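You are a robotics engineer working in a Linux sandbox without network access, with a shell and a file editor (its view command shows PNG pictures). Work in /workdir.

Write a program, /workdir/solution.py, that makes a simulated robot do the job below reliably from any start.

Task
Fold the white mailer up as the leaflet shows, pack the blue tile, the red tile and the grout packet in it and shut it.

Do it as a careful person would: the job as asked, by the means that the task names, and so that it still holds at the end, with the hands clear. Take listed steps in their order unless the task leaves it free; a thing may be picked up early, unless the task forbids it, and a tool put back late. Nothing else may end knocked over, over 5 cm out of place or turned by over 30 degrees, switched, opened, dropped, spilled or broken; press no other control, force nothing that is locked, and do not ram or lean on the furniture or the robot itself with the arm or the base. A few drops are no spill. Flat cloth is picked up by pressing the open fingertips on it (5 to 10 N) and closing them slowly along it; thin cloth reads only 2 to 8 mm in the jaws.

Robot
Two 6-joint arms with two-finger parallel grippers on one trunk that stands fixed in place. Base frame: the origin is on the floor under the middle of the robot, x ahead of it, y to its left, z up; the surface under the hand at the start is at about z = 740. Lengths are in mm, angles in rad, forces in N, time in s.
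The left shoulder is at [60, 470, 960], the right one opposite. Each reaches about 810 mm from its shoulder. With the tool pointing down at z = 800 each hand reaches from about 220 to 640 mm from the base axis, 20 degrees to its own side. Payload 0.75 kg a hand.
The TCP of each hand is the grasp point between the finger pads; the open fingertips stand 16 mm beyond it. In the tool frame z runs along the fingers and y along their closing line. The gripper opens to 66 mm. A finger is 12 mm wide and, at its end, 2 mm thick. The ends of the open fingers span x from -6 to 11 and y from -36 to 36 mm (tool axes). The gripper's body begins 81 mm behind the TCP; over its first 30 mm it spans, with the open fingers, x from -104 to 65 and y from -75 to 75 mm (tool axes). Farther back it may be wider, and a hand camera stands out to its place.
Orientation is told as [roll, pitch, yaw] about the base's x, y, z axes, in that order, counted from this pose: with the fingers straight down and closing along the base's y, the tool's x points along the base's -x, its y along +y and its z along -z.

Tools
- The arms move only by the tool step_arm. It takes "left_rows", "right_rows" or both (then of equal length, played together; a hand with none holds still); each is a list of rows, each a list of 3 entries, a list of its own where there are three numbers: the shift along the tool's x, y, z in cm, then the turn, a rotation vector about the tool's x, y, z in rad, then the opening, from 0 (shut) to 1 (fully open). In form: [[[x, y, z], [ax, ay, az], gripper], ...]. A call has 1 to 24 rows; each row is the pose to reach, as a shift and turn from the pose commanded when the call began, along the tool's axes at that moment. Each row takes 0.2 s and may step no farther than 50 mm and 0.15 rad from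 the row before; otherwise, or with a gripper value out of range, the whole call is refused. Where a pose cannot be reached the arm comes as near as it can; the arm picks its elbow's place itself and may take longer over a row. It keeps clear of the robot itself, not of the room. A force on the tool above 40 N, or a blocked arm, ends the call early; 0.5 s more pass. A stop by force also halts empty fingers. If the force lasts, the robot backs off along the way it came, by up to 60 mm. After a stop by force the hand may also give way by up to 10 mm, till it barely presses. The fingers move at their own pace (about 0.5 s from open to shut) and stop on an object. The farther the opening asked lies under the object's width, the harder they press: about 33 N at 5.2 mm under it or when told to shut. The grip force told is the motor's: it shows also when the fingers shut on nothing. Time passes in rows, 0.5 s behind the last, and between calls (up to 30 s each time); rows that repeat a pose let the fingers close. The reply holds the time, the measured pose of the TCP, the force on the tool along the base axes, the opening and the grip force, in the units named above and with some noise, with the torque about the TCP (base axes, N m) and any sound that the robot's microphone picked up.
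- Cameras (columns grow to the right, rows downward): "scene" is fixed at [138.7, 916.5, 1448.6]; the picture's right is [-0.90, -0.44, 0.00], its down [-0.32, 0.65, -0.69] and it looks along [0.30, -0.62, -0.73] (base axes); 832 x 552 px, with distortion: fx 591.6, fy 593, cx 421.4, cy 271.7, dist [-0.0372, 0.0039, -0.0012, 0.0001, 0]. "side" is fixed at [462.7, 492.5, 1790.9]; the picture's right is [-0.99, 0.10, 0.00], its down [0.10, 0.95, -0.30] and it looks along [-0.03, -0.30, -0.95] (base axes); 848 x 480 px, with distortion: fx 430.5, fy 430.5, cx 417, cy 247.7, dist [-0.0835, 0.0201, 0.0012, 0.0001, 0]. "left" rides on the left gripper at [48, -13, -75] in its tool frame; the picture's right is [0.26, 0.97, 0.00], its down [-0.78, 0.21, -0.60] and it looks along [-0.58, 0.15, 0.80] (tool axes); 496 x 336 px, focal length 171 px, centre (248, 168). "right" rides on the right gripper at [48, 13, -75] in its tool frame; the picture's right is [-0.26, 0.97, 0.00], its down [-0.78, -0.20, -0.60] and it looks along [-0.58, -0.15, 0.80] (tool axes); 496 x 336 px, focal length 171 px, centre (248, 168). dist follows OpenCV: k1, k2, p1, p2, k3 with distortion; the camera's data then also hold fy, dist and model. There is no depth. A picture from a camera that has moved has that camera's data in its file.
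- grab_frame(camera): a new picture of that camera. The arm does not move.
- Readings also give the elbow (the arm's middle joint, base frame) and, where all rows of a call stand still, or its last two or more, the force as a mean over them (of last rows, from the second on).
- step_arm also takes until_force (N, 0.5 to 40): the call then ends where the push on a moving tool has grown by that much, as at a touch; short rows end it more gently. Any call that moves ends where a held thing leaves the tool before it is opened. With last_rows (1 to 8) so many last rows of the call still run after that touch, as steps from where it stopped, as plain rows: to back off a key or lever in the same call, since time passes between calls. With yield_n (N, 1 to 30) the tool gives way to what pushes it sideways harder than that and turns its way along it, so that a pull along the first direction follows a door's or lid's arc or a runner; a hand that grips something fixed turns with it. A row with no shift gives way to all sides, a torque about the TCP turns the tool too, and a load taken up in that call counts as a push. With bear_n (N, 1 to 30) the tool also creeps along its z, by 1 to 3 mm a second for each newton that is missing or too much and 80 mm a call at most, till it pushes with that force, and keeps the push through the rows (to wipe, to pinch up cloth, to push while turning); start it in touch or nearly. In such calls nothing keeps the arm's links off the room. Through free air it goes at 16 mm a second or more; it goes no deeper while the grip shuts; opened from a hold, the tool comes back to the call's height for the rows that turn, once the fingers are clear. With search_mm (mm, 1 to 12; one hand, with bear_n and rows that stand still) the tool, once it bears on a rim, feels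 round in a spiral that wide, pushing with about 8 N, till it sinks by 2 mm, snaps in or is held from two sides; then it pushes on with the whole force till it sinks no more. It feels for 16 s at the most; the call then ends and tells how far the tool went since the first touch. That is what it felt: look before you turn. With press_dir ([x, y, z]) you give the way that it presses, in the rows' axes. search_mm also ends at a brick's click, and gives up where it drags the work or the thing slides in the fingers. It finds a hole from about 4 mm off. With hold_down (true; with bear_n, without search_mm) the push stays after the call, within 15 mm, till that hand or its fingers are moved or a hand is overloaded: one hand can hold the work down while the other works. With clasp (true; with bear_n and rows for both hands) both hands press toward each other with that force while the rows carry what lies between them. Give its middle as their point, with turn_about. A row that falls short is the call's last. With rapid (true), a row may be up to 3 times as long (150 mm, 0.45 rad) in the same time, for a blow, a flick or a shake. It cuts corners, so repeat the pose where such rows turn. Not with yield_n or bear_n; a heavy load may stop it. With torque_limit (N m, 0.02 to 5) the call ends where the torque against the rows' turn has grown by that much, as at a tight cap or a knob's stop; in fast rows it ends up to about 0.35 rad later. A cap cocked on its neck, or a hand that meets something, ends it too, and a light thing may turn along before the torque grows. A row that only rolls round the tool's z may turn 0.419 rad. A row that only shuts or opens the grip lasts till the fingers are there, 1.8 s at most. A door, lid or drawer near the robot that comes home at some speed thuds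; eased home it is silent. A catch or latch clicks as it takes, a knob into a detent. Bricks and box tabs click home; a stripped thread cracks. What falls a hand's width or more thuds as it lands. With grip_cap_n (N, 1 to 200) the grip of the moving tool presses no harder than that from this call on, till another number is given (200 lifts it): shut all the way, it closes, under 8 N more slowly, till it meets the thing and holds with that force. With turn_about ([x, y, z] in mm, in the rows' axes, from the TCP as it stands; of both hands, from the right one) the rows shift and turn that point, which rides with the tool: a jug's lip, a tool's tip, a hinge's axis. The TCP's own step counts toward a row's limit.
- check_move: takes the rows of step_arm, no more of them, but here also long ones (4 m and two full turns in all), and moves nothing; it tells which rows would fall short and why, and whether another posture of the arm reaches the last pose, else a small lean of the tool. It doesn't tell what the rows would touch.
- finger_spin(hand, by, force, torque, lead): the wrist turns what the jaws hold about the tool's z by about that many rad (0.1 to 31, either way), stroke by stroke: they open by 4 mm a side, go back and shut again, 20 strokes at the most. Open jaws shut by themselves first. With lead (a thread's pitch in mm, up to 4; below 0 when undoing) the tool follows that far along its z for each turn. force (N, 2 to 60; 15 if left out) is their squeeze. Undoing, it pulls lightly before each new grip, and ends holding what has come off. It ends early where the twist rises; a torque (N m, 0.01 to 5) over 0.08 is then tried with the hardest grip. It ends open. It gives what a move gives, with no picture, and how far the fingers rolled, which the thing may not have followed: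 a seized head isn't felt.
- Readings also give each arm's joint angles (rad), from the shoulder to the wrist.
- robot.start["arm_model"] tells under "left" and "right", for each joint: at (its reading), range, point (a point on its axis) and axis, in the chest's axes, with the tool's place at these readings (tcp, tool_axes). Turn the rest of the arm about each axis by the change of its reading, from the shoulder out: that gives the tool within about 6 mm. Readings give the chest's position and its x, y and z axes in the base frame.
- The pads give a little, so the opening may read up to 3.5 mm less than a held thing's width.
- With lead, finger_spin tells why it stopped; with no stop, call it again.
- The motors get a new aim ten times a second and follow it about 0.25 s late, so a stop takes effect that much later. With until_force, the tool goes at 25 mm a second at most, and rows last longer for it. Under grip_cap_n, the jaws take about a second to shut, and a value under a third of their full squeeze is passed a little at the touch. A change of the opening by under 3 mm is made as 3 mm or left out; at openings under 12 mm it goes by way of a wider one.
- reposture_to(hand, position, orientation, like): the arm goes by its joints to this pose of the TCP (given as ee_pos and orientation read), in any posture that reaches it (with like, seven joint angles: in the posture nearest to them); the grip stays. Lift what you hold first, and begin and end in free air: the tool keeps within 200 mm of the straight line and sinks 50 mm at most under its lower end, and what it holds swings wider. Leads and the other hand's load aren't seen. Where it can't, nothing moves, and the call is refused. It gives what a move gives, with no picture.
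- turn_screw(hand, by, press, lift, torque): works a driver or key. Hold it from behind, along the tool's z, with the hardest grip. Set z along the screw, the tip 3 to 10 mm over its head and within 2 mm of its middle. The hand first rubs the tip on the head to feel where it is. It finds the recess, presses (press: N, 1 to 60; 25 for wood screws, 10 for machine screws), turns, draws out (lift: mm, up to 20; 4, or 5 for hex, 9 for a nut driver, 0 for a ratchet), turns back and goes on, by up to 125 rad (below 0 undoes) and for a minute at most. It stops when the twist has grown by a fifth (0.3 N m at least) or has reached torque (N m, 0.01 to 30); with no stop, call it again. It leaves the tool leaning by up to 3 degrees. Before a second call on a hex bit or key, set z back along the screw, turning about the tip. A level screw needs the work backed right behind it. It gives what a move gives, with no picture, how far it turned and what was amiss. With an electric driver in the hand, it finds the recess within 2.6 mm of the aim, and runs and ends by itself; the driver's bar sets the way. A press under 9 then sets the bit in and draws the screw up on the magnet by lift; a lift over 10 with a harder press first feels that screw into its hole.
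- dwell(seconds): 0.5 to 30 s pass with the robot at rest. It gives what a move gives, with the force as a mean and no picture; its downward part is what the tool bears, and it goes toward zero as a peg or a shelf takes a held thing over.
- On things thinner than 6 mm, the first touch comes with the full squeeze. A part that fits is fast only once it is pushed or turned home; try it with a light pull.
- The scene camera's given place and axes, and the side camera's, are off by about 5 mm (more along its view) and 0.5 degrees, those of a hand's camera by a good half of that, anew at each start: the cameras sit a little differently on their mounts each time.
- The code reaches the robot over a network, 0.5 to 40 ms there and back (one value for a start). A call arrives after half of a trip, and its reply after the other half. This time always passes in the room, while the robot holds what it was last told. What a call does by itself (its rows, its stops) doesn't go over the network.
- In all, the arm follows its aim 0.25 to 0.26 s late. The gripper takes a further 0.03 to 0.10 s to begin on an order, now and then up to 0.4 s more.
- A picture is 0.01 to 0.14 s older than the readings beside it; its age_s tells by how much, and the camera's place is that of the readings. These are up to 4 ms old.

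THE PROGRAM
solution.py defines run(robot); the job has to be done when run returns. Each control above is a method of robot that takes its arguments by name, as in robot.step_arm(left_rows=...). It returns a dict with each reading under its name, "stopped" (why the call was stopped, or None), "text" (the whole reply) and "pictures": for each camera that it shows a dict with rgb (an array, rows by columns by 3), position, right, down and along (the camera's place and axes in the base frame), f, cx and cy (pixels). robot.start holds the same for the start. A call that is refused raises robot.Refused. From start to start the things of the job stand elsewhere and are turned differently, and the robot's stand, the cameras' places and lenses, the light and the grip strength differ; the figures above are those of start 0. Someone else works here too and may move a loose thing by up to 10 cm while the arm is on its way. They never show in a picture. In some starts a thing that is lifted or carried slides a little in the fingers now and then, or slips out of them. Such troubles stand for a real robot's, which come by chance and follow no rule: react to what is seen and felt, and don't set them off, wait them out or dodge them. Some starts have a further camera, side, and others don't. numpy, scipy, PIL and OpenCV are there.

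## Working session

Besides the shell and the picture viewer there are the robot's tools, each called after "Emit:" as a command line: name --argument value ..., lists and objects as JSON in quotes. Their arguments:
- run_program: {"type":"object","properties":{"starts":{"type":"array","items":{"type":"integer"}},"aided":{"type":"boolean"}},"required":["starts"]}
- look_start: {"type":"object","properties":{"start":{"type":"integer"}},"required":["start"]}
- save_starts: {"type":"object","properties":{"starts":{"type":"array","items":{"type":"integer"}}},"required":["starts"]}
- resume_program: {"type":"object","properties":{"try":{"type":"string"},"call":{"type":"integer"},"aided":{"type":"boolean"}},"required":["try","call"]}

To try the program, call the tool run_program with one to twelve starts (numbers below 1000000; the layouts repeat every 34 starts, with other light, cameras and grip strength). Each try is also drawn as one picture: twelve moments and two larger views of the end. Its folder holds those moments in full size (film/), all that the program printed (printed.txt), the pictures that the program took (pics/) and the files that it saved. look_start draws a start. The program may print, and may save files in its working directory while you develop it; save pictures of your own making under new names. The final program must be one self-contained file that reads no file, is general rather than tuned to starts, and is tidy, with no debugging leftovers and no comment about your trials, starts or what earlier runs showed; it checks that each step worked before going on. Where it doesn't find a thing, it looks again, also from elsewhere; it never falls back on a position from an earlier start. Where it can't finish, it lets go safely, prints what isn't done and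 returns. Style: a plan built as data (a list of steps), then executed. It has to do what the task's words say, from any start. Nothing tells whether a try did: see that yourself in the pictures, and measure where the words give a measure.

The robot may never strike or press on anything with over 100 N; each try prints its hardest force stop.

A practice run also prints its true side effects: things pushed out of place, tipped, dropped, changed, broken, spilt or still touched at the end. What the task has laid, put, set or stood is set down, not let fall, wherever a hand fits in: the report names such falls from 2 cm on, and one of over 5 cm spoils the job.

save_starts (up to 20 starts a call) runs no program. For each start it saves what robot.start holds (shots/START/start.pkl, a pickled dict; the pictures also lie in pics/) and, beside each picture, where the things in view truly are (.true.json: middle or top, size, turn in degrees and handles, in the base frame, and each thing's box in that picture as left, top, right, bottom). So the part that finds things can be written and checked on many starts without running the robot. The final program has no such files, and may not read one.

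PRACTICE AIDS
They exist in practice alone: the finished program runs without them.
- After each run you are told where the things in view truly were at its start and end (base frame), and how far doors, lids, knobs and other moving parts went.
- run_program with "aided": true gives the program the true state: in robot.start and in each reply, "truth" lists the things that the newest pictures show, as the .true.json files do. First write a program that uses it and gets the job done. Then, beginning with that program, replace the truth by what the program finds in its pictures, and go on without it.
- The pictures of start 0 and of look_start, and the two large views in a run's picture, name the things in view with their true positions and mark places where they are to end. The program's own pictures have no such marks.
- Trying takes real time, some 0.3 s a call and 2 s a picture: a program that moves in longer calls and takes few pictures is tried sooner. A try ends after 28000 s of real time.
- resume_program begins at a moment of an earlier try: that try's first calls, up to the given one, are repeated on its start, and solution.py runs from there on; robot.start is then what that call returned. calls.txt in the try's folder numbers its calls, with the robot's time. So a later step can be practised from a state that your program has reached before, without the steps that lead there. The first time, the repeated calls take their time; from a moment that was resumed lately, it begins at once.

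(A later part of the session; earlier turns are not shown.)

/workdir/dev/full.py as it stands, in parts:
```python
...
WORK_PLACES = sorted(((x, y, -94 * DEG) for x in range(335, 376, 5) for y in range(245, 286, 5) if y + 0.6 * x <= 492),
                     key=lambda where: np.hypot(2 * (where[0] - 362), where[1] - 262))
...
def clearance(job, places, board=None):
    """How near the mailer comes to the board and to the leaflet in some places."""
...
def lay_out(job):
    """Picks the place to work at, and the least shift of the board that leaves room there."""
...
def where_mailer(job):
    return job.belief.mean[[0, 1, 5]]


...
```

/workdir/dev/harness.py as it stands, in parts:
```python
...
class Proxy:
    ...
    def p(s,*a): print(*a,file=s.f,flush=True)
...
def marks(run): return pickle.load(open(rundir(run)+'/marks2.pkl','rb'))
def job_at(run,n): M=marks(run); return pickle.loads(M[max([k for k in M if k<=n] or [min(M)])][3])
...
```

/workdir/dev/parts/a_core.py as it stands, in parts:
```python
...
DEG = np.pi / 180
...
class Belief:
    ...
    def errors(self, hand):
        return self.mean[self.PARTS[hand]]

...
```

```bash
cd /workdir/dev; cat > t1.py <<'E'
from harness import *
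job=job_at('82:5106',179); print(job.work_place, where_mailer(job)*[1,1,1/DEG], job.belief.errors('left')[:12], job.rig.arms['left'].shoulder)
for r in '82:5101','82:5102','82:5103','82:5105','82:5108','81:4111','81:4112':
    job=job_at(r,200); print(r,job.work_place[:2], where_mailer(job)*[1,1,1/DEG], job.rig.arms['left'].shoulder)
E
python3 t1.py; W=-12 STOP=crease_wall python3 redo.py 82:5106 179 2>&1 | cut -c1-210 | head -64; grep -n "def posture" -A32 parts/a_core.py; grep -n "def gap" -A24 parts/a_core.py
```

```text
(335, 285, -1.6406094968746698) [332.9 283.4 -93.8] [-0.3 -1.1 -0.4 -0.  -0.  -0.  -0.   0.   0.   0.  -0.  -0. ] [ 60. 470. 960.]
82:5101 (360, 260) [362.4 259.9 -95.5] [ 60. 470. 960.]
82:5102 (355, 250) [353.6 249.6 -95.1] [ 60. 470. 960.]
82:5103 (345, 260) [344.2 260.1 -94.4] [ 60. 470. 960.]
82:5105 (360, 260) [361.4 260.1 -95.2] [ 60. 470. 960.]
82:5108 (345, 285) [346.4 286.9 -94.5] [ 60. 470. 960.]
81:4111 (360, 260) [356.4 261.2 -94.4] [ 60. 470. 960.]
81:4112 (355, 275) [352.3 274.9 -93.8] [ 60. 470. 960.]
0 chose 0 None
0 PRINT Could not crease the front wall: the left hand has no room to work @roomiest:1205 < approach:1212 < raise_wall:1550 < crease_wall:1560 
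179 pin_blank
(0, 1, 0) no posture 2.19 [-1.2 -2.5 -3.9 -3.5 -3.5 -3.5 -3.7] [ 0.4  0.5 -0.4 -0.8 -1.1 -0.9 -0.6] [-2.  -0.8  0.5  0.1  0.   0.1  0.3]
(0, 1, -6) no posture 2.22 [-1.2 -2.5 -0.8 -0.5 -0.4 -0.4 -0.5] [0.4 0.5 0.5 0.8 1.2 0.9 0.6] [-2.  -0.8 -2.5 -2.9 -3.1 -3.  -2.8]
(0, 1, 6) no posture 2.16 [-1.2 -2.5 -3.8 -3.5 -3.4 -3.5 -3.7] [ 0.4  0.5 -0.4 -0.8 -1.2 -0.9 -0.6] [-2.  -0.8  0.4  0.1 -0.   0.1  0.3]
(0, 1, 12) no posture 2.14 [-1.2 -2.5 -3.7 -3.4 -3.3 -3.4 -3.7] [ 0.4  0.5 -0.4 -0.8 -1.2 -0.9 -0.6] [-2.  -0.8  0.3 -0.  -0.1  0.   0.3]
(0, -1, 0) no posture 2.17 [-1.2 -2.5 -3.8 -3.5 -3.4 -3.5 -3.6] [ 0.4  0.4 -0.4 -0.8 -1.1 -0.9 -0.6] [1.1 2.3 3.6 3.3 3.1 3.2 3.4]
(0, -1, -6) no posture 2.2 [-1.2 -2.5 -0.8 -0.5 -0.4 -0.4 -0.5] [0.4 0.4 0.5 0.9 1.2 0.9 0.6] [1.1 2.3 0.6 0.2 0.  0.2 0.3]
(0, -1, 6) no posture 2.14 [-1.2 -2.5 -3.8 -3.5 -3.4 -3.5 -3.6] [ 0.4  0.4 -0.4 -0.8 -1.2 -0.9 -0.6] [1.1 2.3 3.5 3.2 3.1 3.2 3.4]
(0, -1, 12) no posture 2.12 [-1.2 -2.5 -3.7 -3.4 -3.3 -3.4 -3.6] [ 0.4  0.4 -0.4 -0.8 -1.2 -0.9 -0.6] [1.1 2.3 3.4 3.1 3.  3.1 3.4]
(7, 1, 0) no posture 2.27 [-2.  -2.9 -4.2 -3.6 -3.5 -3.5 -3.8] [ 0.3  0.8 -0.3 -0.6 -1.  -0.7 -0.4] [-1.3 -0.5  0.8  0.2 -0.   0.1  0.4]
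(7, 1, -6) no posture 2.3 [-2.  -2.9 -4.3 -3.7 -3.5 -3.6 -3.8] [ 0.3  0.8 -0.3 -0.7 -1.  -0.7 -0.4] [-1.3 -0.5  0.9  0.3  0.   0.2  0.4]
(7, 1, 6) no posture 2.25 [-2.  -2.9 -4.  -3.5 -3.4 -3.5 -3.8] [ 0.3  0.8 -0.2 -0.6 -1.  -0.7 -0.4] [-1.3 -0.5  0.6  0.1 -0.1  0.   0.4]
(7, 1, 12) no posture 2.23 [-2.  -2.9 -3.9 -3.4 -3.3 -3.4 -3.8] [ 0.3  0.8 -0.2 -0.7 -1.  -0.7 -0.4] [-1.3 -0.5  0.5 -0.  -0.1 -0.   0.4]
(7, -1, 0) no posture 2.25 [ 1.3  0.3 -1.  -0.4 -0.3 -0.4 -0.6] [-0.3 -0.7  0.3  0.7  1.1  0.8  0.5] [-1.4 -0.5  0.7  0.1 -0.   0.1  0.4]
(7, -1, -6) no posture 2.28 [ 1.3  0.3 -1.1 -0.5 -0.4 -0.4 -0.6] [-0.3 -0.7  0.4  0.7  1.1  0.8  0.5] [-1.4 -0.5  0.9  0.2  0.   0.2  0.4]
(7, -1, 6) no posture 2.23 [ 1.3  0.3 -0.8 -0.3 -0.2 -0.3 -0.6] [-0.3 -0.7  0.3  0.7  1.1  0.8  0.5] [-1.4 -0.5  0.6  0.  -0.1  0.   0.4]
(7, -1, 12) no posture 2.21 [ 1.3  0.3 -0.7 -0.2 -0.2 -0.3 -0.6] [-0.3 -0.7  0.3  0.7  1.1  0.8  0.5] [-1.4 -0.5  0.4 -0.  -0.1 -0.   0.4]
(14, 1, 0) no posture 2.36 [-3.  -3.1 -1.8 -0.5 -0.3 -0.4 -0.8] [0.8 1.3 0.2 0.6 1.  0.7 0.3] [-0.5 -0.4 -1.6 -3.  -3.2 -3.  -2.6]
(14, 1, -6) no posture 2.38 [-3.  -3.1 -1.8 -0.6 -0.4 -0.5 -0.8] [0.8 1.3 0.3 0.6 0.9 0.7 0.3] [-0.5 -0.4 -1.6 -2.8 -3.1 -3.  -2.6]
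(14, 1, 6) no posture 2.33 [-3.  -3.1 -1.7 -0.4 -0.2 -0.4 -0.8] [0.8 1.3 0.2 0.6 1.  0.7 0.3] [-0.5 -0.4 -1.7 -3.1 -3.2 -3.1 -2.6]
(14, 1, 12) no posture 2.31 [-3.  -3.1 -1.7 -0.2 -0.2 -0.3 -0.8] [0.8 1.3 0.1 0.6 1.  0.7 0.3] [-0.5 -0.4 -1.8 -3.2 -3.3 -3.2 -2.6]
(14, -1, 0) no posture 2.34 [0.3 0.1 1.5 2.7 2.8 2.7 2.4] [-0.5 -1.1 -0.2 -0.5 -0.9 -0.6 -0.3] [-0.5 -0.4 -1.7 -3.  -3.2 -3.  -2.7]
(14, -1, -6) no posture 2.36 [0.3 0.1 1.4 2.6 2.7 2.7 2.4] [-0.5 -1.1 -0.2 -0.5 -0.9 -0.6 -0.3] [-0.5 -0.4 -1.7 -2.9 -3.1 -3.  -2.7]
(14, -1, 6) no posture 2.31 [0.3 0.1 1.5 2.8 2.9 2.8 2.4] [-0.5 -1.1 -0.1 -0.5 -0.9 -0.6 -0.3] [-0.5 -0.4 -1.8 -3.1 -3.2 -3.1 -2.7]
(14, -1, 12) no posture 2.29 [0.3 0.1 1.7 2.9 3.  2.9 2.4] [-0.5 -1.1 -0.1 -0.5 -0.9 -0.6 -0.3] [-0.5 -0.4 -2.  -3.2 -3.3 -3.2 -2.7]
(-22, -1, 0) 22 [ 4 -7 31 15  1  7 36] free q5 [0.7 0.5 0.9 1.2 1.6 1.3 1. ]
(-22, -1, -6) 22 [ 4 -7 31 17 15 10 36] free q5 [0.7 0.5 0.9 1.2 1.6 1.3 1. ]
(-22, -1, 6) 22 [  4  -7  31  14 -12   6  36] (-108, 87, 55, [-85, -14, -101]) q5 [0.7 0.5 0.9 1.2 1.6 1.3 1. ]
(-30, -1, 0) 23 [22  5 35 -4 -1 -2 18] (-108, 76, 55, [-109, -22, -89]) q5 [0.8 0.6 1.  1.4 1.7 1.4 1.2]
(-30, -1, -6) 23 [22  5 35  5 -1  3 18] free q5 [0.8 0.6 1.  1.4 1.7 1.4 1.2]
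Could not crease the front wall: the left hand has no room to work
977:    def posture(self, hand, path):
978-        """Joint angles at some poses and how easily the arm gets through them, with the wrist turned the better way."""
979-        arm, errors = self.arms[hand], self.belief.errors(hand)
980-        spare = min(UPPER_ARM + FOREARM - np.linalg.norm(place(tool, [0, 0, -HAND]) - arm.shoulder - errors[:3])
981-                    for tool in path)
982-        first = arm.solve(path[0], arm.aim)
983-        ways = wrapped(np.array([first, first * [1, 1, 1, 1, -1, 1] + [0, 0, 0, np.pi, 0, np.pi]]))
984-        best = None, -np.inf
985-        for q in sorted(ways, key=lambda q: abs(q[3]) > 2.1) if spare > 2 else ():
986-            rows, stops, off = [wrapped(arm.joints_for(path[0], errors, q))], [0], 0.0
987-            for a, b in zip(path, path[1:]):
988-                count = int(max(angle_between(a, b) / 0.1, np.linalg.norm(a[:3, 3] - b[:3, 3]) / 15)) + 1
989-                for share in np.linspace(0, 1, count + 1)[1:]:
990-                    tool = blend(a, b, share, TIP)
991-                    rows += arm.follow(tool, errors, rows[-1])
992-                    if abs(rows[-1][4]) < 2 * STRAIGHT:
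993-                        off = max(off, angle_between(tool, arm.true_pose(rows[-1], errors)))
994-                stops.append(len(rows) - 1)
995-            rows = np.array(rows)
996-            margins = np.minimum(rows - LOWER, UPPER - rows).min(0)
997-            if margins.min() > 0.06 and abs(rows[0, 4]) > STRAIGHT:
998-                ease = min(spare, max(24 - 3 * off / DEG - 4 * np.ptp(rows[:, 3]), 0.5 - off))
999-                twist = min(margins[3::2])
1000-                best = max(best, (rows[stops], min(ease, 40 * twist)), key=lambda pair: pair[1])
1001-                if twist > 0.5:
1002-                    return rows[stops], ease
1003-        return best
1004-
1005-    def routes(self, hand, target, goal):
1006-        """Ways to a pose as rows of joint angles, from the most direct to the highest."""
1007-        arm, errors = self.arms[hand], self.belief.errors(hand)
1008-
1009-        def rise(frame, q, height, back, aside):
864:    def gap(self, hand, q, opening, points):
865-        """The least distance of an arm from some points, from the table and from the robot's stand."""
866-        if not in_range(q):
867-            return -np.inf
868-        arm = self.arms[hand]
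869-        tool = arm.true_pose(q, self.belief.errors(hand))
870-        centres, halves = hand_boxes(opening)
871-        corners = centres[:, None] + CUBE * halves[:, None]
872-        corners = place(tool, np.concatenate([corners, corners * [1, -1, 1]], 1))
873-        elbow, wrist = arm.links(q)[1][2:4]
874-        hull = np.r_[corners.reshape(-1, 3), np.linspace(elbow, wrist, 9) - [30, 0, 30]]
875-        gaps = [corners[-len(BODY):, :, 2].min() + 8 - TABLE, corners[..., 2].min() + 20 - TABLE,
876-                np.maximum(hull[:, 0] - STAND_FRONT, hull[:, 2] - STAND_TOP - 10).min(),
877-                np.maximum(np.hypot(*(hull - arm.shoulder).T[:2]) - FOOT, hull[:, 2] - arm.shoulder[2] - 10).min()]
878-        share = np.clip((points - elbow) @ (wrist - elbow) / FOREARM ** 2, 0, 1)[:, None]
879-        gaps.append(np.linalg.norm(points - elbow - share * (wrist - elbow), axis=1).min(initial=np.inf) - 40)
880-        if arm.load is not None:
881-            frame, size = arm.load
882-            gaps.append(box_distance(place(inverse(tool @ frame), points), [0, 0, size[2] / 2], np.divide(size, 2)))
883-        local = place(inverse(tool), points)
884-        local[:, 1] = np.abs(local[:, 1])
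885-        local = local[(np.abs(local - [-25, 0, -100]) < [150, 140, 175]).all(1)]
886-        return min(*gaps, box_distance(local, centres, halves))
887-
888-    def view(self, name, load=True):
```

```bash
cd /workdir/dev; cat dry.py | head -70; cat > t1.py <<'E'
from harness import *
seen={}
for d in sorted(glob.glob('/workdir/runs/069*')+glob.glob('/workdir/runs/0[789]*')):
    run=d.split('/')[-1].replace('_start',':')
    try: M=marks(run)
    except Exception: continue
    for k,(name,ij,t,blob,th) in M.items():
        job=pickle.loads(blob)
        if name=='survey': seen[int(run.split(':')[1])%34]=(run,k,job)
        break
pickle.dump(seen,open('surveys.pkl','wb'))
for n,(run,k,job) in sorted(seen.items()):
    lay_out(job); w=job.work_place
    rooms={x:round(max(min(clearance(job,[p])[1],9) for p in WORK_PLACES if p[0]==x)) for x in(335,345,355,365)}
    print(n,run,w[:2],round(np.hypot(w[0]-60,w[1]-470)),'push',round(np.linalg.norm((job.board_aside-job.board_home)[:2,3])),list(rooms.values()))
E
python3 t1.py
```

```text
"""kinematic stand-in for the robot, blind: catches reach and code errors.  dry.py START [x y yaw]"""
from harness import *
import harness
class Mock:
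    class Refused(Exception): pass
    def __init__(s,n):
        s.start,s.th=start(n); s.r=dict(s.start,text='',stopped=None); s.C={}; s.A={h:Arm(h,s.start) for h in SIDES}; s.q={h:s.A[h].q for h in SIDES}
    def put(s,h,M,near=None):
        s.q[h]=s.A[h].solve(M,s.q[h] if near is None else near); j=s.q[h].copy(); j[[0,3,5]]*=SIDES[h]; s.r[h+'_joint angles']=np.insert(j,2,0)
        s.C[h]=M; s.r[h+'_ee_pos']=list(M[:3,3]); s.r[h+'_orientation']=list(Rotation.from_matrix(M[:3,:3]@DOWN).as_euler('xyz'))
    def reposture_to(s,hand,position,orientation,**k): s.put(hand,pose(Rotation.from_euler('xyz',orientation).as_matrix()@DOWN,position)); return dict(s.r)
    def step_arm(s,**k):
        for h in ('left','right'):
            if h+'_rows' in k:
                C=s.C[h]
                for a in k[h+'_rows']: s.put(h,C@pose(turn(a[1]),np.array(a[0])*10))
                s.r[h+'_gripper_width']=max(a[2]*66,5.5); n=len(k[h+'_rows'])
        s.r['time_s']+=.5+.2*n; return dict(s.r)
    def grab_frame(s,camera): return s.start
def blind(n,where=None):
    """replaces all seeing by the layout's truth"""
    m=Mock(n); L=pickle.load(open('/workdir/dev/layouts.pkl','rb'))[n]; t=m.th['white mailer']
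    def find_blank(job):
        job.belief.expect_at(*t['centre'][:2],t['yaw']*DEG,1); job.true={k:f for k,f in L['F'].items() if k!='board'}; job.work_place=where
    def sight(job,name,views): job.things[name]=job.true[name] if name not in job.things else job.things[name]; return True
    down=full.set_down
    def set_down(job,hand,name,way,goal,drop): job.true[name]=goal(); return down(job,hand,name,way,goal,drop)
    shove=full.push_board
    def push_board(job,hand,goal):
        M=goal@inverse(job.things['board']); say('!shove',M[:2,3].round()); shove(job,hand,goal)
        if hand=='left':
            for k in GOODS: job.things[k]=job.true[k]=M@job.true[k]
    full.push_board=push_board
    full.find_blank,full.sight,full.set_down=find_blank,sight,set_down
    full.paleness=lambda v:L['leaf'][25:,:300]*1.
    full.seat_camera=lambda m,*a:m; full.check_grip=full.slid_by=lambda *a:0; Belief.fit=lambda *a,**k:1.; Belief.search=lambda b,*a:b.mean; Belief.observe=lambda *a:True
    full.slope_of=lambda job,name,f=full.slope_of:f(job,name); Job.view=Rig.view=lambda *a,**k:type('V',(),{'picture':0,'name':'scene','camera':np.eye(4)})
    return m
def one(a):
    os.makedirs(d:=f'/tmp/dry{os.getpid()}',exist_ok=True); os.chdir(d); t=time.time()
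    m=blind(*a); session(m,pics=0,fails=0,stop=os.environ.get('STOP','?')); out=[]; L=open('log.txt').read().split('\n')
    for k,l in enumerate(L):
        if 'chose' in l: out.append(next((x.split()[2] for x in L[k:] if 'MARK' in x),'?')+'~'+l.split()[2])
        if 'PRINT' in l or 'File' in l or '!' in l: out.append(l.split(' ',1)[1][:230])
    os.system(f'cp log.txt /tmp/dry.txt; rm -r {d}')
    return f"{a[0]} t={m.r['time_s']:.0f} ({time.time()-t:.0f}s) "+' '.join(out)
if __name__=='__main__':
    from multiprocessing import Pool
    N=eval(sys.argv[1]); N=[N] if isinstance(N,int) else N
    P=[(x,y,a*DEG) for x,y,a in product(*map(eval,sys.argv[2:5]))] if len(sys.argv)>2 else [None]
    with Pool(2,maxtasksperchild=1) as p:
        for l in p.imap(one,list(product(N,P))): print(l,flush=True)
0 073:0 (345, 285) 340 push 30 [9, 9, 9, 9]
1 082:5101 (360, 260) 366 push 0 [9, 9, 9, 9]
2 082:5102 (355, 250) 368 push 0 [9, 9, 9, 1]
3 082:5103 (345, 260) 354 push 0 [9, 9, 2, 1]
4 082:5104 (360, 260) 366 push 0 [9, 9, 9, 9]
5 082:5105 (360, 260) 366 push 0 [9, 9, 9, 9]
6 082:5106 (335, 285) 331 push 20 [9, 9, 9, 9]
7 072:7 (360, 260) 366 push 0 [9, 9, 9, 4]
8 082:5108 (345, 285) 340 push 30 [9, 9, 9, 9]
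9 076:1029 (360, 260) 366 push 0 [9, 9, 9, 9]
10 072:10 (345, 285) 340 push 30 [9, 9, 9, 9]
11 073:11 (355, 270) 356 push 0 [9, 9, 8, 0]
12 073:12 (360, 275) 358 push 0 [9, 9, 9, 9]
13 073:13 (360, 260) 366 push 0 [9, 9, 9, 9]
14 073:14 (360, 260) 366 push 0 [9, 9, 9, 9]
15 081:4095 (350, 275) 349 push 0 [9, 9, 9, 9]
16 081:4096 (360, 275) 358 push 65 [9, 9, 9, 9]
17 073:17 (360, 270) 361 push 0 [9, 9, 9, 6]
18 076:1038 (350, 280) 347 push 110 [9, 9, 9, 9]
19 076:1039 (360, 260) 366 push 0 [9, 9, 9, 9]
20 081:4100 (360, 260) 366 push 0 [9, 9, 9, 9]
21 071:55 (360, 260) 366 push 0 [9, 9, 9, 9]
22 076:1042 (350, 280) 347 push 0 [9, 9, 9, 9]
23 076:1043 (350, 260) 358 push 0 [9, 9, 5, 1]
24 076:1044 (360, 275) 358 push 0 [9, 9, 9, 9]
26 081:4106 (350, 280) 347 push 65 [9, 9, 9, 9]
30 081:4110 (360, 260) 366 push 0 [9, 9, 9, 9]
31 081:4111 (360, 260) 366 push 0 [9, 9, 9, 9]
32 081:4112 (355, 275) 354 push 0 [9, 9, 9, 9]
33 080:3093 (360, 260) 366 push 0 [9, 9, 9, 9]
```

```bash
cd /workdir/dev; cat parts/e_tow.py
```

```text
# -------------------------------------------------------- moving the mailer

EARS = [("left", "front"), ("left", "back"), ("right", "back"), ("right", "front")]


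def on_ear(job, way, angle, opening=0.0, out=0.0):
    """The pose in which an ear's edge, at some angle, lies on the left hand's lower finger."""
    (side, end), yaw, spin = way
    ear, s = f"{side} {end} ear", SIDES[side]
    lie = job.local(ear, {ear: max(angle, 40)})[:3, :3]
    return job.at(place(job.local(ear, {ear: angle}), [s * (EAR_HINGE + EAR_LENGTH), ENDS[end] * 90, -CARD / 2]),
                  lie @ (compass(yaw) * [-s, 1, 1]), spin * lie[:, 2], pad(opening + CARD, -spin) + (out - 18) * W)


def hold_board(job):
    """Holds the board down with the right hand, astride the thing that lies farthest from the blank."""
    if "right" not in job.calibrated:
        calibrate(job, "right")

    def tool(way, height):
        name, lean, spin = way
        return raised(job.things[name] @ grasp(spin, lean, 0), height - 4)

    names = sorted(GOODS, key=lambda name: -np.linalg.norm(job.things[name][:2, 3] - job.under_board().mean(0)))
    way = job.roomiest("right", product(names, both_ways(0, 15, 30, 45), (1, -1)),
                       lambda way: [(tool(way, 50), {}), (tool(way, 0), {})], OPEN, job.lying(*SIZES), enough=8)
    job.go("right", tool(way, 50), OPEN, 2, [tool(way, 0)])
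    if not sight(job, way[0], [job.rig.view("right")]):
        raise Failure(f"the {way[0]} is no longer where it was")
    job.rig.move("right", [tool(way, 30), tool(way, 0)], speed=10)
    job.rig.move("right", tool(way, 0), push=-9 * W)
    note(job, "board held", "right", "right")


def way_out(job, grip):
    """The nearest place to which a straight pull at some point draws the blank from under the board."""
    heading = unit(np.r_[grip[:2] - job.under_board().mean(0), 0])
    places = where_mailer(job) + np.arange(20, 240, 10)[:, None] * heading
    return next((where for where in places if clearance(job, [where])[0] > 10), places[-1])


def tow_by_ear(job):
    """Tips an ear up if it lies flat, gets a finger under it, grips it by its faces and tows the blank."""
    rig, gap, ears = job.rig, 32, {where: "%s %s ear" % where for where in EARS}

    def path(way):
        first, shift = max(job.angle(ears[way[0]]), 18), lying_at(*job.work_place) @ inverse(job.belief.base())
        return [(on_ear(job, way, *key), {}) for key in ((first, gap - 10, 50), (first, gap), (80,))] + [
            (shift @ on_ear(job, way, *key), {}) for key in ((80,), (44,), (44, 0, 40))]

    def detour(where):
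        grip = place(on_ear(job, (where, 0, 1), 80), TIP)
        return np.linalg.norm(way_out(job, grip) - job.work_place) if len(job.under_board()) else 0

    options = list(product(job.in_turn("tow", sorted(EARS, key=detour)), both_ways(0, 15, 30), (1, -1)))
    while True:
        where = job.roomiest("left", options, path, gap, NAMES, enough=10)[0]
        with suppress(NoRoom):
            tip_flap(job, ears[where], EAR_LENGTH, ENDS[where[1]] * EAR_SPOTS, 42)
            break
        options = [way for way in options if way[0] != where]
    way = job.approach("left", (way for way in options if way[0] == where), path, gap, NAMES, enough=10)
    first, tool = job.angle(ears[where]), partial(on_ear, job, way)
    rig.move("left", tool(first, gap - 10, 26), speed=8, rest=1)
    rig.settle("left")
    rig.move("left", [tool(first, gap - 10, 9), tool(first + 4, gap - 3)], speed=5)
    note(job, "under", cam="left")
    rig.move("left", [(tool(*key), key[1]) for key in between([(first + 4, gap), (max(first, 38), 14)], 6)]
             + [(tool(max(first, 40)), 14)])
    rig.grip("left", 0)
    note(job, "grip", cam="left")
    rig.move("left", [tool(angle) for angle in steps(max(first, 40), 80, 7)], rest=1)
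    job.expect({ears[where]: 80})
    job.look("left", *rig.fixed, measure=[ears[where]])
    if not bent(job, ears[where], 68):
        raise Failure(f"the {ears[where]} is not between the fingers")
    tow(job)
    hinge, axis = (job.belief.panels()[ears[where]][:3] @ [*v, 0, k] for v, k in zip(PANELS[ears[where]][1:3], (1, 0)))
    rig.move("left", [nudge([0, 0, 0, *(angle * DEG * axis)], hinge) @ rig.aimed("left") for angle in steps(0, -36, 6)])
    rig.grip("left", 20)
    job.back_off("left", 40)
    job.expect({ears[where]: 44})
    job.look("left", *rig.fixed)


def way_round(job, here, goal):
    """Places that lead the mailer to a goal, turning where there is room for that."""
    spots = sorted(product(range(320, 441, 30), range(240, 451, 35)), key=lambda xy: np.hypot(*(xy - here[:2])))
    ways = [[here, goal]] + [[here, (*spot, here[2]), (*spot, goal[2]), goal] for spot in spots]
    enough = min(*clearance(job, [here, goal]), 13) - 3
    return max((between(way, [12, 12, 2.5 * DEG]) for way in ways), key=lambda way: min(*clearance(job, way), enough))


def tow(job):
    """Slides the mailer, which the left hand grips, to where both hands can work on it."""
    rig = job.rig
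    for _ in range(4):
        if in_place(job):
            return
        here = where_mailer(job)
        goal = way_out(job, place(rig.tool("left"), TIP)) if len(job.under_board()) else job.work_place
        hold = inverse(lying_at(*here)) @ raised(rig.tool("left"), 0.7)
        note(job, f"route {here * [1, 1, 1 / DEG]} to {goal * np.array([1, 1, 1 / DEG])}")
        rig.move("left", [lying_at(*where) @ hold for where in way_round(job, here, goal)], rest=1)
        note(job, "slid")
        job.belief.expect_at(*goal, 10)
        job.look("left", *rig.fixed)


def slide_mailer(job):
    job.park("right")
    if "left" in job.locked:
        grip_left_wall(job)
        tow(job)
        job.rig.grip("left", 30)
        job.back_off("left", 70)
        job.look("left", *job.rig.fixed)
    elif len(job.under_board()):
        hold_board(job)
        tow_by_ear(job)
        job.back_off("right", 50)
        find_board(job, goods_on_board(job))
    else:
        tow_by_ear(job)


def push_board(job, hand, goal):
    """Pushes the board along one of its axes, with both fingertips against its edge."""
    rig, board = job.rig, job.things["board"]
    heading = unit(place(inverse(board), goal[:3, 3])).round()

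    def tool(way, frame, clear=0.0, lift=0.0):
        tilt, spin = way
        edge = -heading * (np.abs(heading) @ SIZES["board"] / 2 + 4.5 + clear)
        return hand_pose(frame, edge + (4.5 + lift) * W, slant(tilt, heading), spin * np.cross(W, heading))

    def path(way):
        return [(tool(way, *key), {}) for key in ((board, 15, 45), (board, 15), (goal, 0), (goal, 15, 45))]

    job.park(OTHER[hand])
    way = job.roomiest(hand, product((20, 10, 30, 40), (1, -1)), path, OPEN, job.lying(*SIZES), enough=8)
    poses = [frame for frame, _ in path(way)]
    job.go(hand, poses[0], OPEN, 0, poses[1:])
    rig.move(hand, poses[1], speed=10, rest=1)
    rig.settle(hand)
    rig.move(hand, poses[2], speed=5, rest=2)
    note(job, "pushed", hand, hand)
    short = max(rig.miss(hand) @ board[:3, :3] @ heading, 0)
    job.things["board"] = goal @ pose(None, -short * heading)
    rig.move(hand, [tool(way, goal, short + 10), tool(way, goal, short + 10, 45)], speed=10)


def goods_on_board(job):
    return np.array([job.things[name][:2, 3] - job.things["board"][:2, 3] for name in GOODS])


def find_board(job, offsets):
    """Finds the board anew by the goods, which lie at known offsets from it."""
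    find_things(job, *GOODS)
    job.things["board"] = pose(None, [*np.median(goods_on_board(job) - offsets, 0), 0]) @ job.things["board"]


def push_board_aside(job):
    offsets = goods_on_board(job)
    push_board(job, "left", job.board_aside)
    find_board(job, offsets)


def push_board_back(job):
    push_board(job, "right", job.board_home)


def board_aside(job):
    return "right" in job.locked or clearance(job, [job.work_place])[0] > 7


def board_back(job):
    return np.linalg.norm((job.things["board"] - job.board_home)[:2, 3]) < 35
```

```bash
cd /workdir/dev; cat parts/g_shut.py
```

```text
# ---------------------------------------------------------------- shutting

TUCK_HINGE = 248.2
WINGS = ["left wing", "right wing"]
SHUT_FINGERS = np.concatenate([np.linspace(*finger_cuts(0, side)[0:3:2], 20).reshape(-1, 3) for side in (1, -1)])


def against(job, name, angles, spot, pointing, closing, clear=0.0):
    """The pose in which the shut fingers, their tips at a spot of a panel, touch its outer face."""
    frame = job.belief.base() @ job.local(name, angles)
    tool = job.at(place(job.local(name, angles), [*spot, 0]), pointing, closing)
    skin = place(inverse(frame) @ tool, SHUT_FINGERS)
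    depth = skin[panel_at(skin[:, :2]) == NAMES.index(name), 2].max()
    return pose(None, -frame[:3, 2] * (depth + CARD / 2 + clear)) @ tool


def on_left_wing(job, way, wing, lid, out=0.0):
    bias, spin = way
    frame = job.local("left wing", {"left wing": wing, "lid": lid})
    return job.at(place(frame, [-130, 210, 0]), frame[:3, :3] @ compass(-np.interp(wing, [5, 80], [20, bias])),
                  spin * frame[:3, 2], TIP + out * W)


def on_right_wing(job, way, wing, lid, opening=0.0, out=0.0):
    """The pose and opening with a fingertip on the right wing's outer face, turned with it as far as the arm gets."""
    most, bias, spin = way
    spot = place(job.local("right wing", {"right wing": wing, "lid": lid}), [128, 205, -CARD / 2])
    lie = job.local("right wing", {"right wing": min(wing, most), "lid": min(lid, 0)})[:3, :3]
    return job.at(spot, lie @ compass(180 + bias), spin * lie[:, 2], pad(max(opening, CARD), -spin) + out * W), opening


def fold_left_wing(job):
    """Grips the left wing, folds it square and steers the lid upright by it."""
    def keys():
        return [(job.angle("left wing"), job.angle("lid")), (max(job.angle("left wing"), 40), -5), (93, -5)]

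    job.ways["left"] = way = job.approach("left", product((68, 62, 74), (1, -1)), lambda way: [
        (on_left_wing(job, way, *keys()[0], 45), {})] + [
        (on_left_wing(job, way, *key), {"left wing": key[0], "lid": key[1]})
        for key in between(keys() + [(93, 35)], 25)], 30, ["left wing"])
    job.rig.move("left", on_left_wing(job, way, *keys()[0]), speed=10)
    job.rig.grip("left", 0, grip_cap_n=8)
    job.rig.move("left", [on_left_wing(job, way, *key) for key in between(keys(), 5)])
    job.expect({"left wing": 93, "lid": -5})
    job.look("right", *job.rig.fixed, measure=["lid", "left wing"])
    if not bent(job, "left wing", 80):
        raise Failure("the left wing did not fold")


def fold_right_wing(job):
    """Grips the right wing and folds it part way, and pushes it square with one finger."""
    def keys(way):
        first, lid = job.angle("right wing"), job.angle("lid")
        return [(first, lid, 0), (max(first, way[0]), lid, 0), (max(first, way[0]) + 4, lid, 30), (94, lid, 30)]

    job.ways["right"] = way = job.approach("right", product((62, 55, 48), (20, 10, 30), (1, -1)), lambda way: [
        (on_right_wing(job, way, *keys(way)[0], 45)[0], {})] + [
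        (on_right_wing(job, way, *key)[0], {"right wing": key[0], "lid": key[1]})
        for key in keys(way) + [(94, 40, 30)]], 30, ["right wing"], enough=10)
    job.rig.move("right", on_right_wing(job, way, *keys(way)[0])[0], speed=10)
    job.rig.grip("right", 0, grip_cap_n=8)
    job.rig.move("right", [on_right_wing(job, way, *key) for key in between(keys(way)[:2], 5)])
    note(job, "part", "right", "right")
    job.rig.move("right", [on_right_wing(job, way, *key) for key in between(keys(way)[1:], 5)], grip_cap_n=200)
    note(job, "folded", "right", "right")
    job.expect({"right wing": 94})
    job.look("right", *job.rig.fixed, measure=["right wing"])
    if not bent(job, "right wing", 84):
        raise Failure("the right wing did not fold")


def lower_wings(job):
    """Both hands lower the lid until its wings are inside the walls."""
    rig, lids = job.rig, steps(-5, 36, 3)
    rig.play({"left": rig.line("left", [(on_left_wing(job, job.ways["left"], 93, lid), 0) for lid in lids]),
              "right": rig.line("right", [on_right_wing(job, job.ways["right"], 94, lid, 30) for lid in lids])})
    note(job, "lowered", "right", "right")
    job.back_off("right", 55)
    job.expect({"lid": lids[-1], "right wing": 88})
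    job.look("right", *rig.fixed, measure=["lid", "right wing"])


def wings_inside(job):
    return shut(job) or bent(job, "lid", 28) and all(bent(job, wing, 84) for wing in WINGS)


def fold_tuck(job):
    """The right hand grips the tuck from the side, relieves the left hand and folds the tuck square."""
    rig = job.rig

    def keys():
        return [(job.angle("tuck"), job.angle("lid")), (max(job.angle("tuck"), 20), 42), (90, 42)]

    def tool(way, tuck, lid, out=0.0):
        bias, spin = way
        frame = job.local("tuck", {"tuck": tuck, "lid": lid})
        return job.at(place(frame, [69, TUCK_HINGE + 35, 0]), frame[:3, :3] @ compass(180 + bias),
                      spin * frame[:3, 2], TIP + out * W)

    way = job.approach("right", product((0, -12), (1, -1)), lambda way: [(tool(way, *keys()[0], 40), {})] + [
        (tool(way, *key), {"tuck": key[0], "lid": key[1]}) for key in between(keys(), 25)],
        28, ["tuck", "right wing"], 2)
    rig.move("right", tool(way, *keys()[0]), speed=10)
    rig.grip("right", 0, grip_cap_n=15)
    if "left" in job.ways:
        rig.grip("left", 24, grip_cap_n=200)
        job.back_off("left", 85)
    rig.move("right", [tool(way, *key) for key in between(keys(), 6)])
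    job.expect({"tuck": 90, "lid": 42, "left wing": 88})
    job.look(measure=["lid", "tuck", *WINGS])
    if not (wings_inside(job) and bent(job, "tuck", 70)):
        raise Failure("the tuck did not fold")


def tuck_in(job):
    """The left hand pinches the lid and the tuck towards each other, and lowers the tuck behind the front wall."""
    rig = job.rig

    def tool(way, tuck, lid, spare=0.0):
        spin, lean = way
        back, front = (place(job.local(name, {"tuck": tuck, "lid": lid}), [0, TUCK_HINGE + v, -CARD / 2])
                       for name, v in (("lid", -37), ("tuck", 40)))
        span = back - front
        return (job.at(front + span / 2, turn(lean * DEG * unit(span)) @ np.cross(span, U), spin * span),
                min(np.linalg.norm(span) + spare, OPEN))

    keys = [(job.angle("tuck"), job.angle("lid")), (118, 45), (118, 60), (108, 68)]
    way = job.approach("left", product((1, -1), (0, -15)), lambda way: [(raised(tool(way, *keys[0])[0], 50), {})] + [
        (tool(way, *key)[0], {"tuck": key[0], "lid": key[1]}) for key in keys[:-1]], OPEN, ["tuck", "lid"], 2)
    keys[0] = job.angle("tuck") + 3, job.angle("lid")
    rig.move("left", [tool(way, *keys[0], 12)], speed=10, rest=1)
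    rig.grip("left", tool(way, *keys[0])[1])
    rig.grip("right", 8, grip_cap_n=200)
    job.back_off("right", 70)
    note(job, "taken", cam="right")
    for pair in zip(keys, keys[1:]):
        rig.move("left", [tool(way, *key) for key in between(pair, 4)])
        note(job, f"tuck {pair[1]}")
    rig.grip("left", tool(way, *keys[-1], 6)[1])
    job.back_off("left", 60)
    job.expect({"tuck": 104, "lid": 68})
    job.look(measure=["lid", "tuck", *WINGS])


def tuck_inside(job):
    edge = place(job.local("tuck"), [0, 312, 0])
    return shut(job) or wings_inside(job) and edge[1] > -HALF_WIDTH - 2 and edge[2] < HEIGHT - 3


def press_lid(job):
    rig = job.rig

    def tool(closing, lid, clear=0.0):
        return against(job, "lid", {"lid": lid}, [0, TUCK_HINGE - 19], -W, compass(closing), clear)

    way = job.approach("left", (90, 270, 180, 0), lambda way: [
        (tool(way, job.angle("lid"), 35), {}), (tool(way, 90), {"lid": 90})], 0, ["lid", "tuck", "front"])
    rig.move("left", [tool(way, lid) for lid in steps(job.angle("lid"), 90, 2)], speed=8)
    note(job, "down")
    rig.move("left", tool(way, 90), push=-14 * W * (rig.miss("left")[2] > -6), rest=2)
    note(job, "pressed", "left", "right")
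    job.lid_home = rig.miss("left")[2] > -3
    rig.move("left", tool(way, 90, 50), speed=10, rest=5)
    job.expect({"lid": 90, "tuck": 90}, 2)
    job.look(measure=["lid", "tuck", *WINGS])


def shut(job):
    """Whether the lid was felt to go home, and neither it nor a flap is seen to stand out."""
    return job.lid_home and bent(job, "lid", 82) and all(bent(job, flap, 60) for flap in ("tuck", *WINGS))
```

```bash
cd /workdir/dev; cat parts/e_sides.py
```

```text
# ------------------------------------------------------------ rolled sides

INNER_HINGE, INNER_EDGE = 168.7, 235.0
FINGER_END = 2.3
# A hold on a side: which finger is below, its spot on the blank, the hand's yaw and tilt, and how far the wall goes.
Hold = namedtuple("Hold", "spin u v yaw tilt most")
LEFT_HOLDS = [Hold(spin, 205, 0, yaw, 50, most) for most, yaw, spin in product((128, 121, 114), (0, -15, -25), (-1, 1))]
RIGHT_HOLDS = [Hold(1, 194, -33, yaw, tilt, 90) for yaw in (16, 12, 20, 24, 8, 28, 4) for tilt in (50, 56, 62)]


def curled(side, outer, top):
    """The angles of one side's three creases, from its outer wall's and the two upper ones' together."""
    return {side + " outer": outer, side + " rim": top / 2, side + " inner": top / 2}


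def side_angles(job, side):
    return job.angle(side + " outer"), job.angle(side + " rim") + job.angle(side + " inner")


def side_panels(side):
    return [name for name in NAMES if side in name and "wing" not in name] + ["floor"]


def on_side(job, side, way, outer, top, opening=0.0, tilt=None):
    """The pose and opening with the lower fingertip on the outer face of a side's inner wall."""
    (spin, u, v, yaw, *_), s = way, SIDES[side]
    tilt = 90 - outer - top if tilt is None else tilt
    lie = turn(-s * (90 - tilt) * DEG * V)
    beneath = CARD / 2 + FINGER_END * max(np.sin((outer + top + tilt - 180) * DEG), 0)
    tip = place(job.local(side + " inner", curled(side, outer, top)), [s * u, v, -beneath])
    return job.at(tip, lie @ (compass(yaw) * [-s, 1, 1]), spin * lie[:, 2], pad(max(opening, CARD), -spin)), opening


def under_side(job, side, way, u, w, opening):
    """The pose with the lower fingertip at a place beside or under a side's edge."""
    tool, spot = on_side(job, side, way, 0, 90 - way.tilt)[0], place(job.belief.base(), [SIDES[side] * u, way[2], w])
    return pose(None, spot - place(tool, pad(opening, -way[0]))) @ tool


def reach_side(job, side, options, keys, opening, w):
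    return job.approach(side, options, lambda way: [
        (under_side(job, side, way, *spot, opening), {}) for spot in ((255, w + 22), (240, w))] + [
        (on_side(job, side, way, *key)[0], curled(side, *key[:2])) for key in keys(way)],
        opening, side_panels(side), enough=8 if side == "left" else 20)


def grip_side(job, side, way, outer, opening):
    """With a finger under a side's edge, lifts it a little and grips its inner wall by the faces."""
    rig, top = job.rig, 90 - way.tilt - outer
    rig.move(side, [on_side(job, side, way, outer, top, opening)], speed=8)
    note(job, "under", side, side)
    rig.move(side, [on_side(job, side, way, outer, top, narrower) for narrower in steps(opening, 14, 10)]
             + [(on_side(job, side, way, outer, top)[0], 14)])
    rig.grip(side, 0)
    note(job, "grip", side)
    job.expect(curled(side, outer, top))


def left_swing(way):
    """The outer wall's and the upper creases' angles as the left side is swung over and let back."""
    return [(12, 28), (28, 12), (way.most, 20), (sprung_back(way.most) - 4, 8)]


def crease_left_side(job):
    """Swings the left side over once, so that it rests steeply enough to shove the ears in."""
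    rig = job.rig
    tip_flap(job, "left inner", INNER_EDGE - INNER_HINGE, (0, -10, 10), 30)
    way = reach_side(job, "left", LEFT_HOLDS, lambda way: np.linspace(*left_swing(way)[1:3], 6), 40, 3)
    keys = left_swing(way)
    rig.move("left", under_side(job, "left", way, 245, 3.3, 40), speed=8, rest=1)
    rig.settle("left")
    rig.move("left", [under_side(job, "left", way, *spot, 40) for spot in ((230, 3.3), (215, 10))], speed=5)
    grip_side(job, "left", way, keys[0][0], 40)
    rig.move("left", [on_side(job, "left", way, *key) for key in between(keys, 6)])
    rig.grip("left", 24)
    job.back_off("left", 45)
    job.expect(curled("left", *keys[-1]))
    job.look(measure=["left outer", "left inner"])


def left_side_creased(job):
    return bent(job, "left outer", 42) or walls_held(job)


def astride(job, side, way, outer, top, tilt, spare=0.0, clear=0.0):
    """The pose and opening with one fingertip on a side's inner wall and the other behind its outer wall."""
    (spin, v, lean), s = way, SIDES[side]
    edge = place(job.local(side + " inner", curled(side, outer, top)), [s * INNER_EDGE, v, -CARD / 2 - clear])
    lie = max(outer + top, 114 - tilt) * DEG
    tip = edge - 22 * np.array([s * np.cos(lie), 0, np.sin(lie)])
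    thick = FINGER_END * (outer + top < 180 - tilt)
    across = HALF_LENGTH + np.interp(top, [150, 170], [3.5, CARD / 2]) - s * tip[0]
    opening = np.clip(spare + across / np.cos(tilt * DEG) - thick, 0, OPEN)
    pointing = turn(lean * DEG * U) @ slant(tilt, -s * U)
    return job.at(tip, pointing, spin * U, pad(opening + 2 * thick, -s * spin)), opening


def seat_side(job, side, way):
    """Squeezes a side's inner wall against the outer one and works it down; tells whether its tabs clicked."""
    rig, clicks = job.rig, job.rig.clicks

    def rocked(tilt):
        tool = astride(job, side, way, 90, 180, tilt)[0]
        return pose(None, place(rig.tool("left"), TIP) - place(tool, TIP)) @ tool

    squeezed = False
    with suppress(Failure):
        rig.move("left", [astride(job, side, way, 90, *key)[0] for key in ((166, -6), (169, -2), (174, 3), (180, 6))],
                 0, rest=2)
        squeezed = True
    for attempt in range(3):
        if attempt or not squeezed:
            rig.grip("left", 13, grip_cap_n=200)
            rig.move("left", astride(job, side, way, 90, 180, 6)[0], rest=1)
            rig.grip("left", 0)
        note(job, "squeezed", cam="left")
        if rig.arms["left"].width < 3:
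            raise Failure(f"the {side} side is not between the fingers")
        with suppress(Failure):
            rig.move("left", upright := rocked(-5), 0, 4)
            note(job, "rocked", cam="left")
            if rig.clicks < clicks + 2:
                rig.move("left", raised(upright, -7), 0, 3, rest=2, push=-15 * W, grip_cap_n=8)
                note(job, "seated", cam="left")
                rig.move("left", rig.tool("left"), 0)
        if rig.clicks >= clicks + 2:
            return True
    return False


def lock_side(job, side, way, keys):
    """Rolls a side's inner wall down and seats its tabs in the floor; unseated, it would spring half way back."""
    job.expect(curled(side, sprung_back(104), 2 * sprung_back(86)))
    job.rig.move("left", [astride(job, side, way, *key) for key in between(keys, 8)])
    note(job, "rolled", cam="left")
    clicked = seat_side(job, side, way)
    job.rig.grip("left", 30, grip_cap_n=200)
    job.back_off("left", 85)
    job.expect(curled(side, 90, 180) | {f"{side} {end} ear": 90 for end in ENDS}, 1)
    job.expect(UPRIGHT, 3)
    job.look(measure=[side + " inner"] if clicked else 2 * [side + " outer", side + " inner"])
    if sum(side_angles(job, side)) < 255:
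        raise Failure(f"the {side} side does not stay rolled in")
    job.expect(curled(side, 90, 180), 1)
    job.locked.add(side)


def behind_left_wall(job, way, outer):
    """The pose with the open hand's lower finger behind the left outer wall."""
    spin, v, lean = way
    return job.at(place(job.local("left outer", {"left outer": outer}), [-152, v, -CARD]),
                  turn(lean * DEG * U) @ slant(58, U), spin * U, pad(OPEN, -spin))


def roll_left_side(job):
    """The right fingers spread the walls a little, for the left hand to roll the left side in between them."""
    first = np.minimum(side_angles(job, "left"), (90, 163))
    shoves = steps(first[0] - 14, 90, 8) if first[1] > 45 else []
    keys = [(outer, top, np.interp(outer + top, [60, 94, 138, 180, 225, 253], [50, 46, 45, 27, 6, -6]), 0)
            for outer, top in np.maximum(first, [(0, 0), (70, 24), (88, 50), (90, 90), (90, 135), (90, 163)])]
    keys = keys[3:] if len(shoves) else keys

    def lead_in(way):
        """A side that is curled already is first shoved upright by its outer wall."""
        return [behind_left_wall(job, way, outer) for outer in shoves] or [astride(job, "left", way, *keys[0], 20)[0]]

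    job.rig.grip("right", OPEN - 1.7, push={"right": -EAR_PRESS * W})
    options = list(product((1, -1), (0, -15), (0, 12, 24)))
    way = job.approach("left", options, lambda way: [(tool, {}) for tool in lead_in(way)] + [
        (astride(job, "left", way, *key)[0], curled("left", *key[:2])) for key in keys],
        OPEN if len(shoves) else astride(job, "left", options[0], *keys[0])[1], side_panels("left"))
    job.rig.move("left", lead_in(way)[1:] + [astride(job, "left", way, *keys[0])], speed=10)
    lock_side(job, "left", way, keys)


def leave_ears(job):
    rig = job.rig
    for push in (8, 4, 0):
        rig.move("right", rig.aimed("right"), push=-push * W)
    rig.move("right", raised(rig.aimed("right"), 8), speed=2)
    job.back_off("right", 10, 20)
    job.back_off("right", 60, 25)
    job.expect(dict.fromkeys(RIGHT_EARS, 75))
    job.expect(UPRIGHT, 3)
    job.look(measure=RIGHT_EARS)


def on_left_wall(job, way, w=20.0, tipped=0.0):
    """The pose in which the left hand grips the rolled left side from above, with the box tipped up on that side."""
    spin, lean = way
    tip = turn(-tipped * DEG * V)
    return job.at(tip @ [2.5, 0, w] - HALF_LENGTH * U, tip @ slant(lean, V), spin * tip @ U)


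def grip_left_wall(job):
    way = job.approach("left", product((-1, 1), (9, 12, 5, 18, 24)), lambda way: [
        (on_left_wall(job, way, *key), {}) for key in ((90, 0), (20, 0), (20, 12))], 30, side_panels("left"), enough=12)
    job.rig.move("left", on_left_wall(job, way), speed=15, rest=1)
    job.rig.grip("left", 0)
    return partial(on_left_wall, job, way, 20)


def right_swing(way):
    """Outer wall's angle, upper creases' angle, opening and hand's tilt, as a finger swings the right side over."""
    tilt = way.tilt
    return [(10, 20, OPEN, tilt), (50, 8, OPEN, tilt), (74, 12, OPEN, tilt), (88, 42, OPEN, tilt),
            (90, 66, 40, tilt), (90, 148 - tilt, 0, tilt)]


def take_right_side(job):
    """Tips the box by its left wall, for the right hand to get a finger under the right side."""
    rig, tipping = job.rig, grip_left_wall(job)
    job.ways["right"] = way = reach_side(job, "right", RIGHT_HOLDS, right_swing, OPEN, 20)
    rig.move("left", tipping(12), speed=3)
    note(job, "tilted", "left", "right")
    rig.move("right", [under_side(job, "right", way, u, 20, OPEN) for u in (248, 224)], speed=10)
    rig.move("left", tipping(0), speed=3)
    grip_side(job, "right", way, 8, OPEN)
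    rig.grip("left", 30)
    job.back_off("left", 70)
    job.look("left", "right", measure=["right inner"])
    if slope_of(job, "right inner") < 15:
        raise Failure("the right hand has not got the right side")


def raise_right_side(job):
    """Drags the right ears in with the left hand while the right one swings the outer wall up past them."""
    rig, hold = job.rig, job.ways["right"]
    way = job.approach("left", product((-55, -48), (10, 18, 3)), lambda way: [
        (on_ears(job, way, 0, *key)[0], {}) for key in ((30, 0), (0, 0), (0, 16))], 62, side_panels("right"))
    rig.move("left", [on_ears(job, way)], speed=8)
    rig.move("left", [on_ears(job, way)], push=-10 * W)
    rig.move("left", [on_ears(job, way, inward=16)], speed=4, push=-10 * W)
    note(job, "ears", "left", "left")
    keys = [(8, 82 - hold.tilt, 0), (10, 20, OPEN), (50, 8, OPEN), (72, 8, OPEN), (42, 4, OPEN)]
    for pair in zip(keys, keys[1:]):
        rig.move("right", [on_side(job, "right", hold, *key, hold.tilt) for key in between(pair, 8)])
        note(job, str(pair[1]), "right")
    rig.move("left", [on_ears(job, way, 0, 35, 16)], speed=12)
    job.expect(curled("right", *keys[-1][:2]) | dict.fromkeys(RIGHT_EARS, 88))
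    job.look("left", "right", measure=["right outer"])


def swing_right_side(job):
    """Pins the floor with the left hand while the right one swings the right side up and over."""
    rig, (outer, top) = job.rig, side_angles(job, "right")

    def tool(way, w):
        spin, v = way
        return job.at([-48, v, w], -W, spin * V)

    def keys(hold):
        return [(outer, top, OPEN, hold.tilt)] + [(max(a, outer), max(b, top), *rest)
                                                 for a, b, *rest in right_swing(hold)[1:]]

    if "right" not in job.ways:
        job.ways["right"] = job.approach("right", RIGHT_HOLDS, lambda way: [
            (on_side(job, "right", way, *keys(way)[0])[0] @ pose(None, [0, -8, -55]), {})] + [
            (on_side(job, "right", way, *key)[0], {}) for key in keys(way)], OPEN, side_panels("right"))
    way = job.approach("left", product((-1, 1), (-12, -22)), lambda way: [
        (tool(way, w), curled("right", 90, bend)) for w, bend in ((90, 0), (2, 60), (2, 90))], 0, ["floor"])
    rig.move("left", tool(way, 2), speed=20)
    rig.move("left", tool(way, 2), push=-7 * W)
    note(job, "pinned")
    hold = job.ways["right"]
    rig.move("right", [on_side(job, "right", hold, *key) for key in between(keys(hold), 8)])
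    note(job, "over", "right", "left")
    job.back_off("left", 85)
    job.expect(curled("right", *keys(hold)[-1][:2]) | dict.fromkeys(RIGHT_EARS, 90))
    job.look("left", "right", measure=["right outer", "right inner"])
    if min(side_angles(job, "right")) < 65:
        raise Failure("the right side did not swing over")


def roll_right_side(job):
    """The left hand takes the right side over from the right hand, and rolls it in."""
    rig, (outer, top) = job.rig, side_angles(job, "right")
    keys = [(outer, top + 10, -36, 20), (outer, top + 12, 14, 20), (90, 118, 14, 0), (90, 135, 6, 0), (90, 163, -6, 0)]
    way = job.approach("left", product((-1, 1), (18, 10, 26, 32), (12, 6, 0)), lambda way: [
        (astride(job, "right", way, *keys[0], 12)[0] @ pose(None, -20 * W), {})] + [
        (astride(job, "right", way, *key)[0], {}) for key in keys], OPEN, side_panels("right"), 2)
    rig.move("left", [astride(job, "right", way, *keys[0])], speed=8)
    note(job, "taken", "left", "left")
    job.back_off("right", 0, 8)
    job.back_off("right", 190)
    rig.move("left", [astride(job, "right", way, *key) for key in between(keys[:2], 7)])
    note(job, "astride", "left", "left")
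    lock_side(job, "right", way, keys[1:])
    job.work_place, job.tippy = BOX_PLACE, False
```

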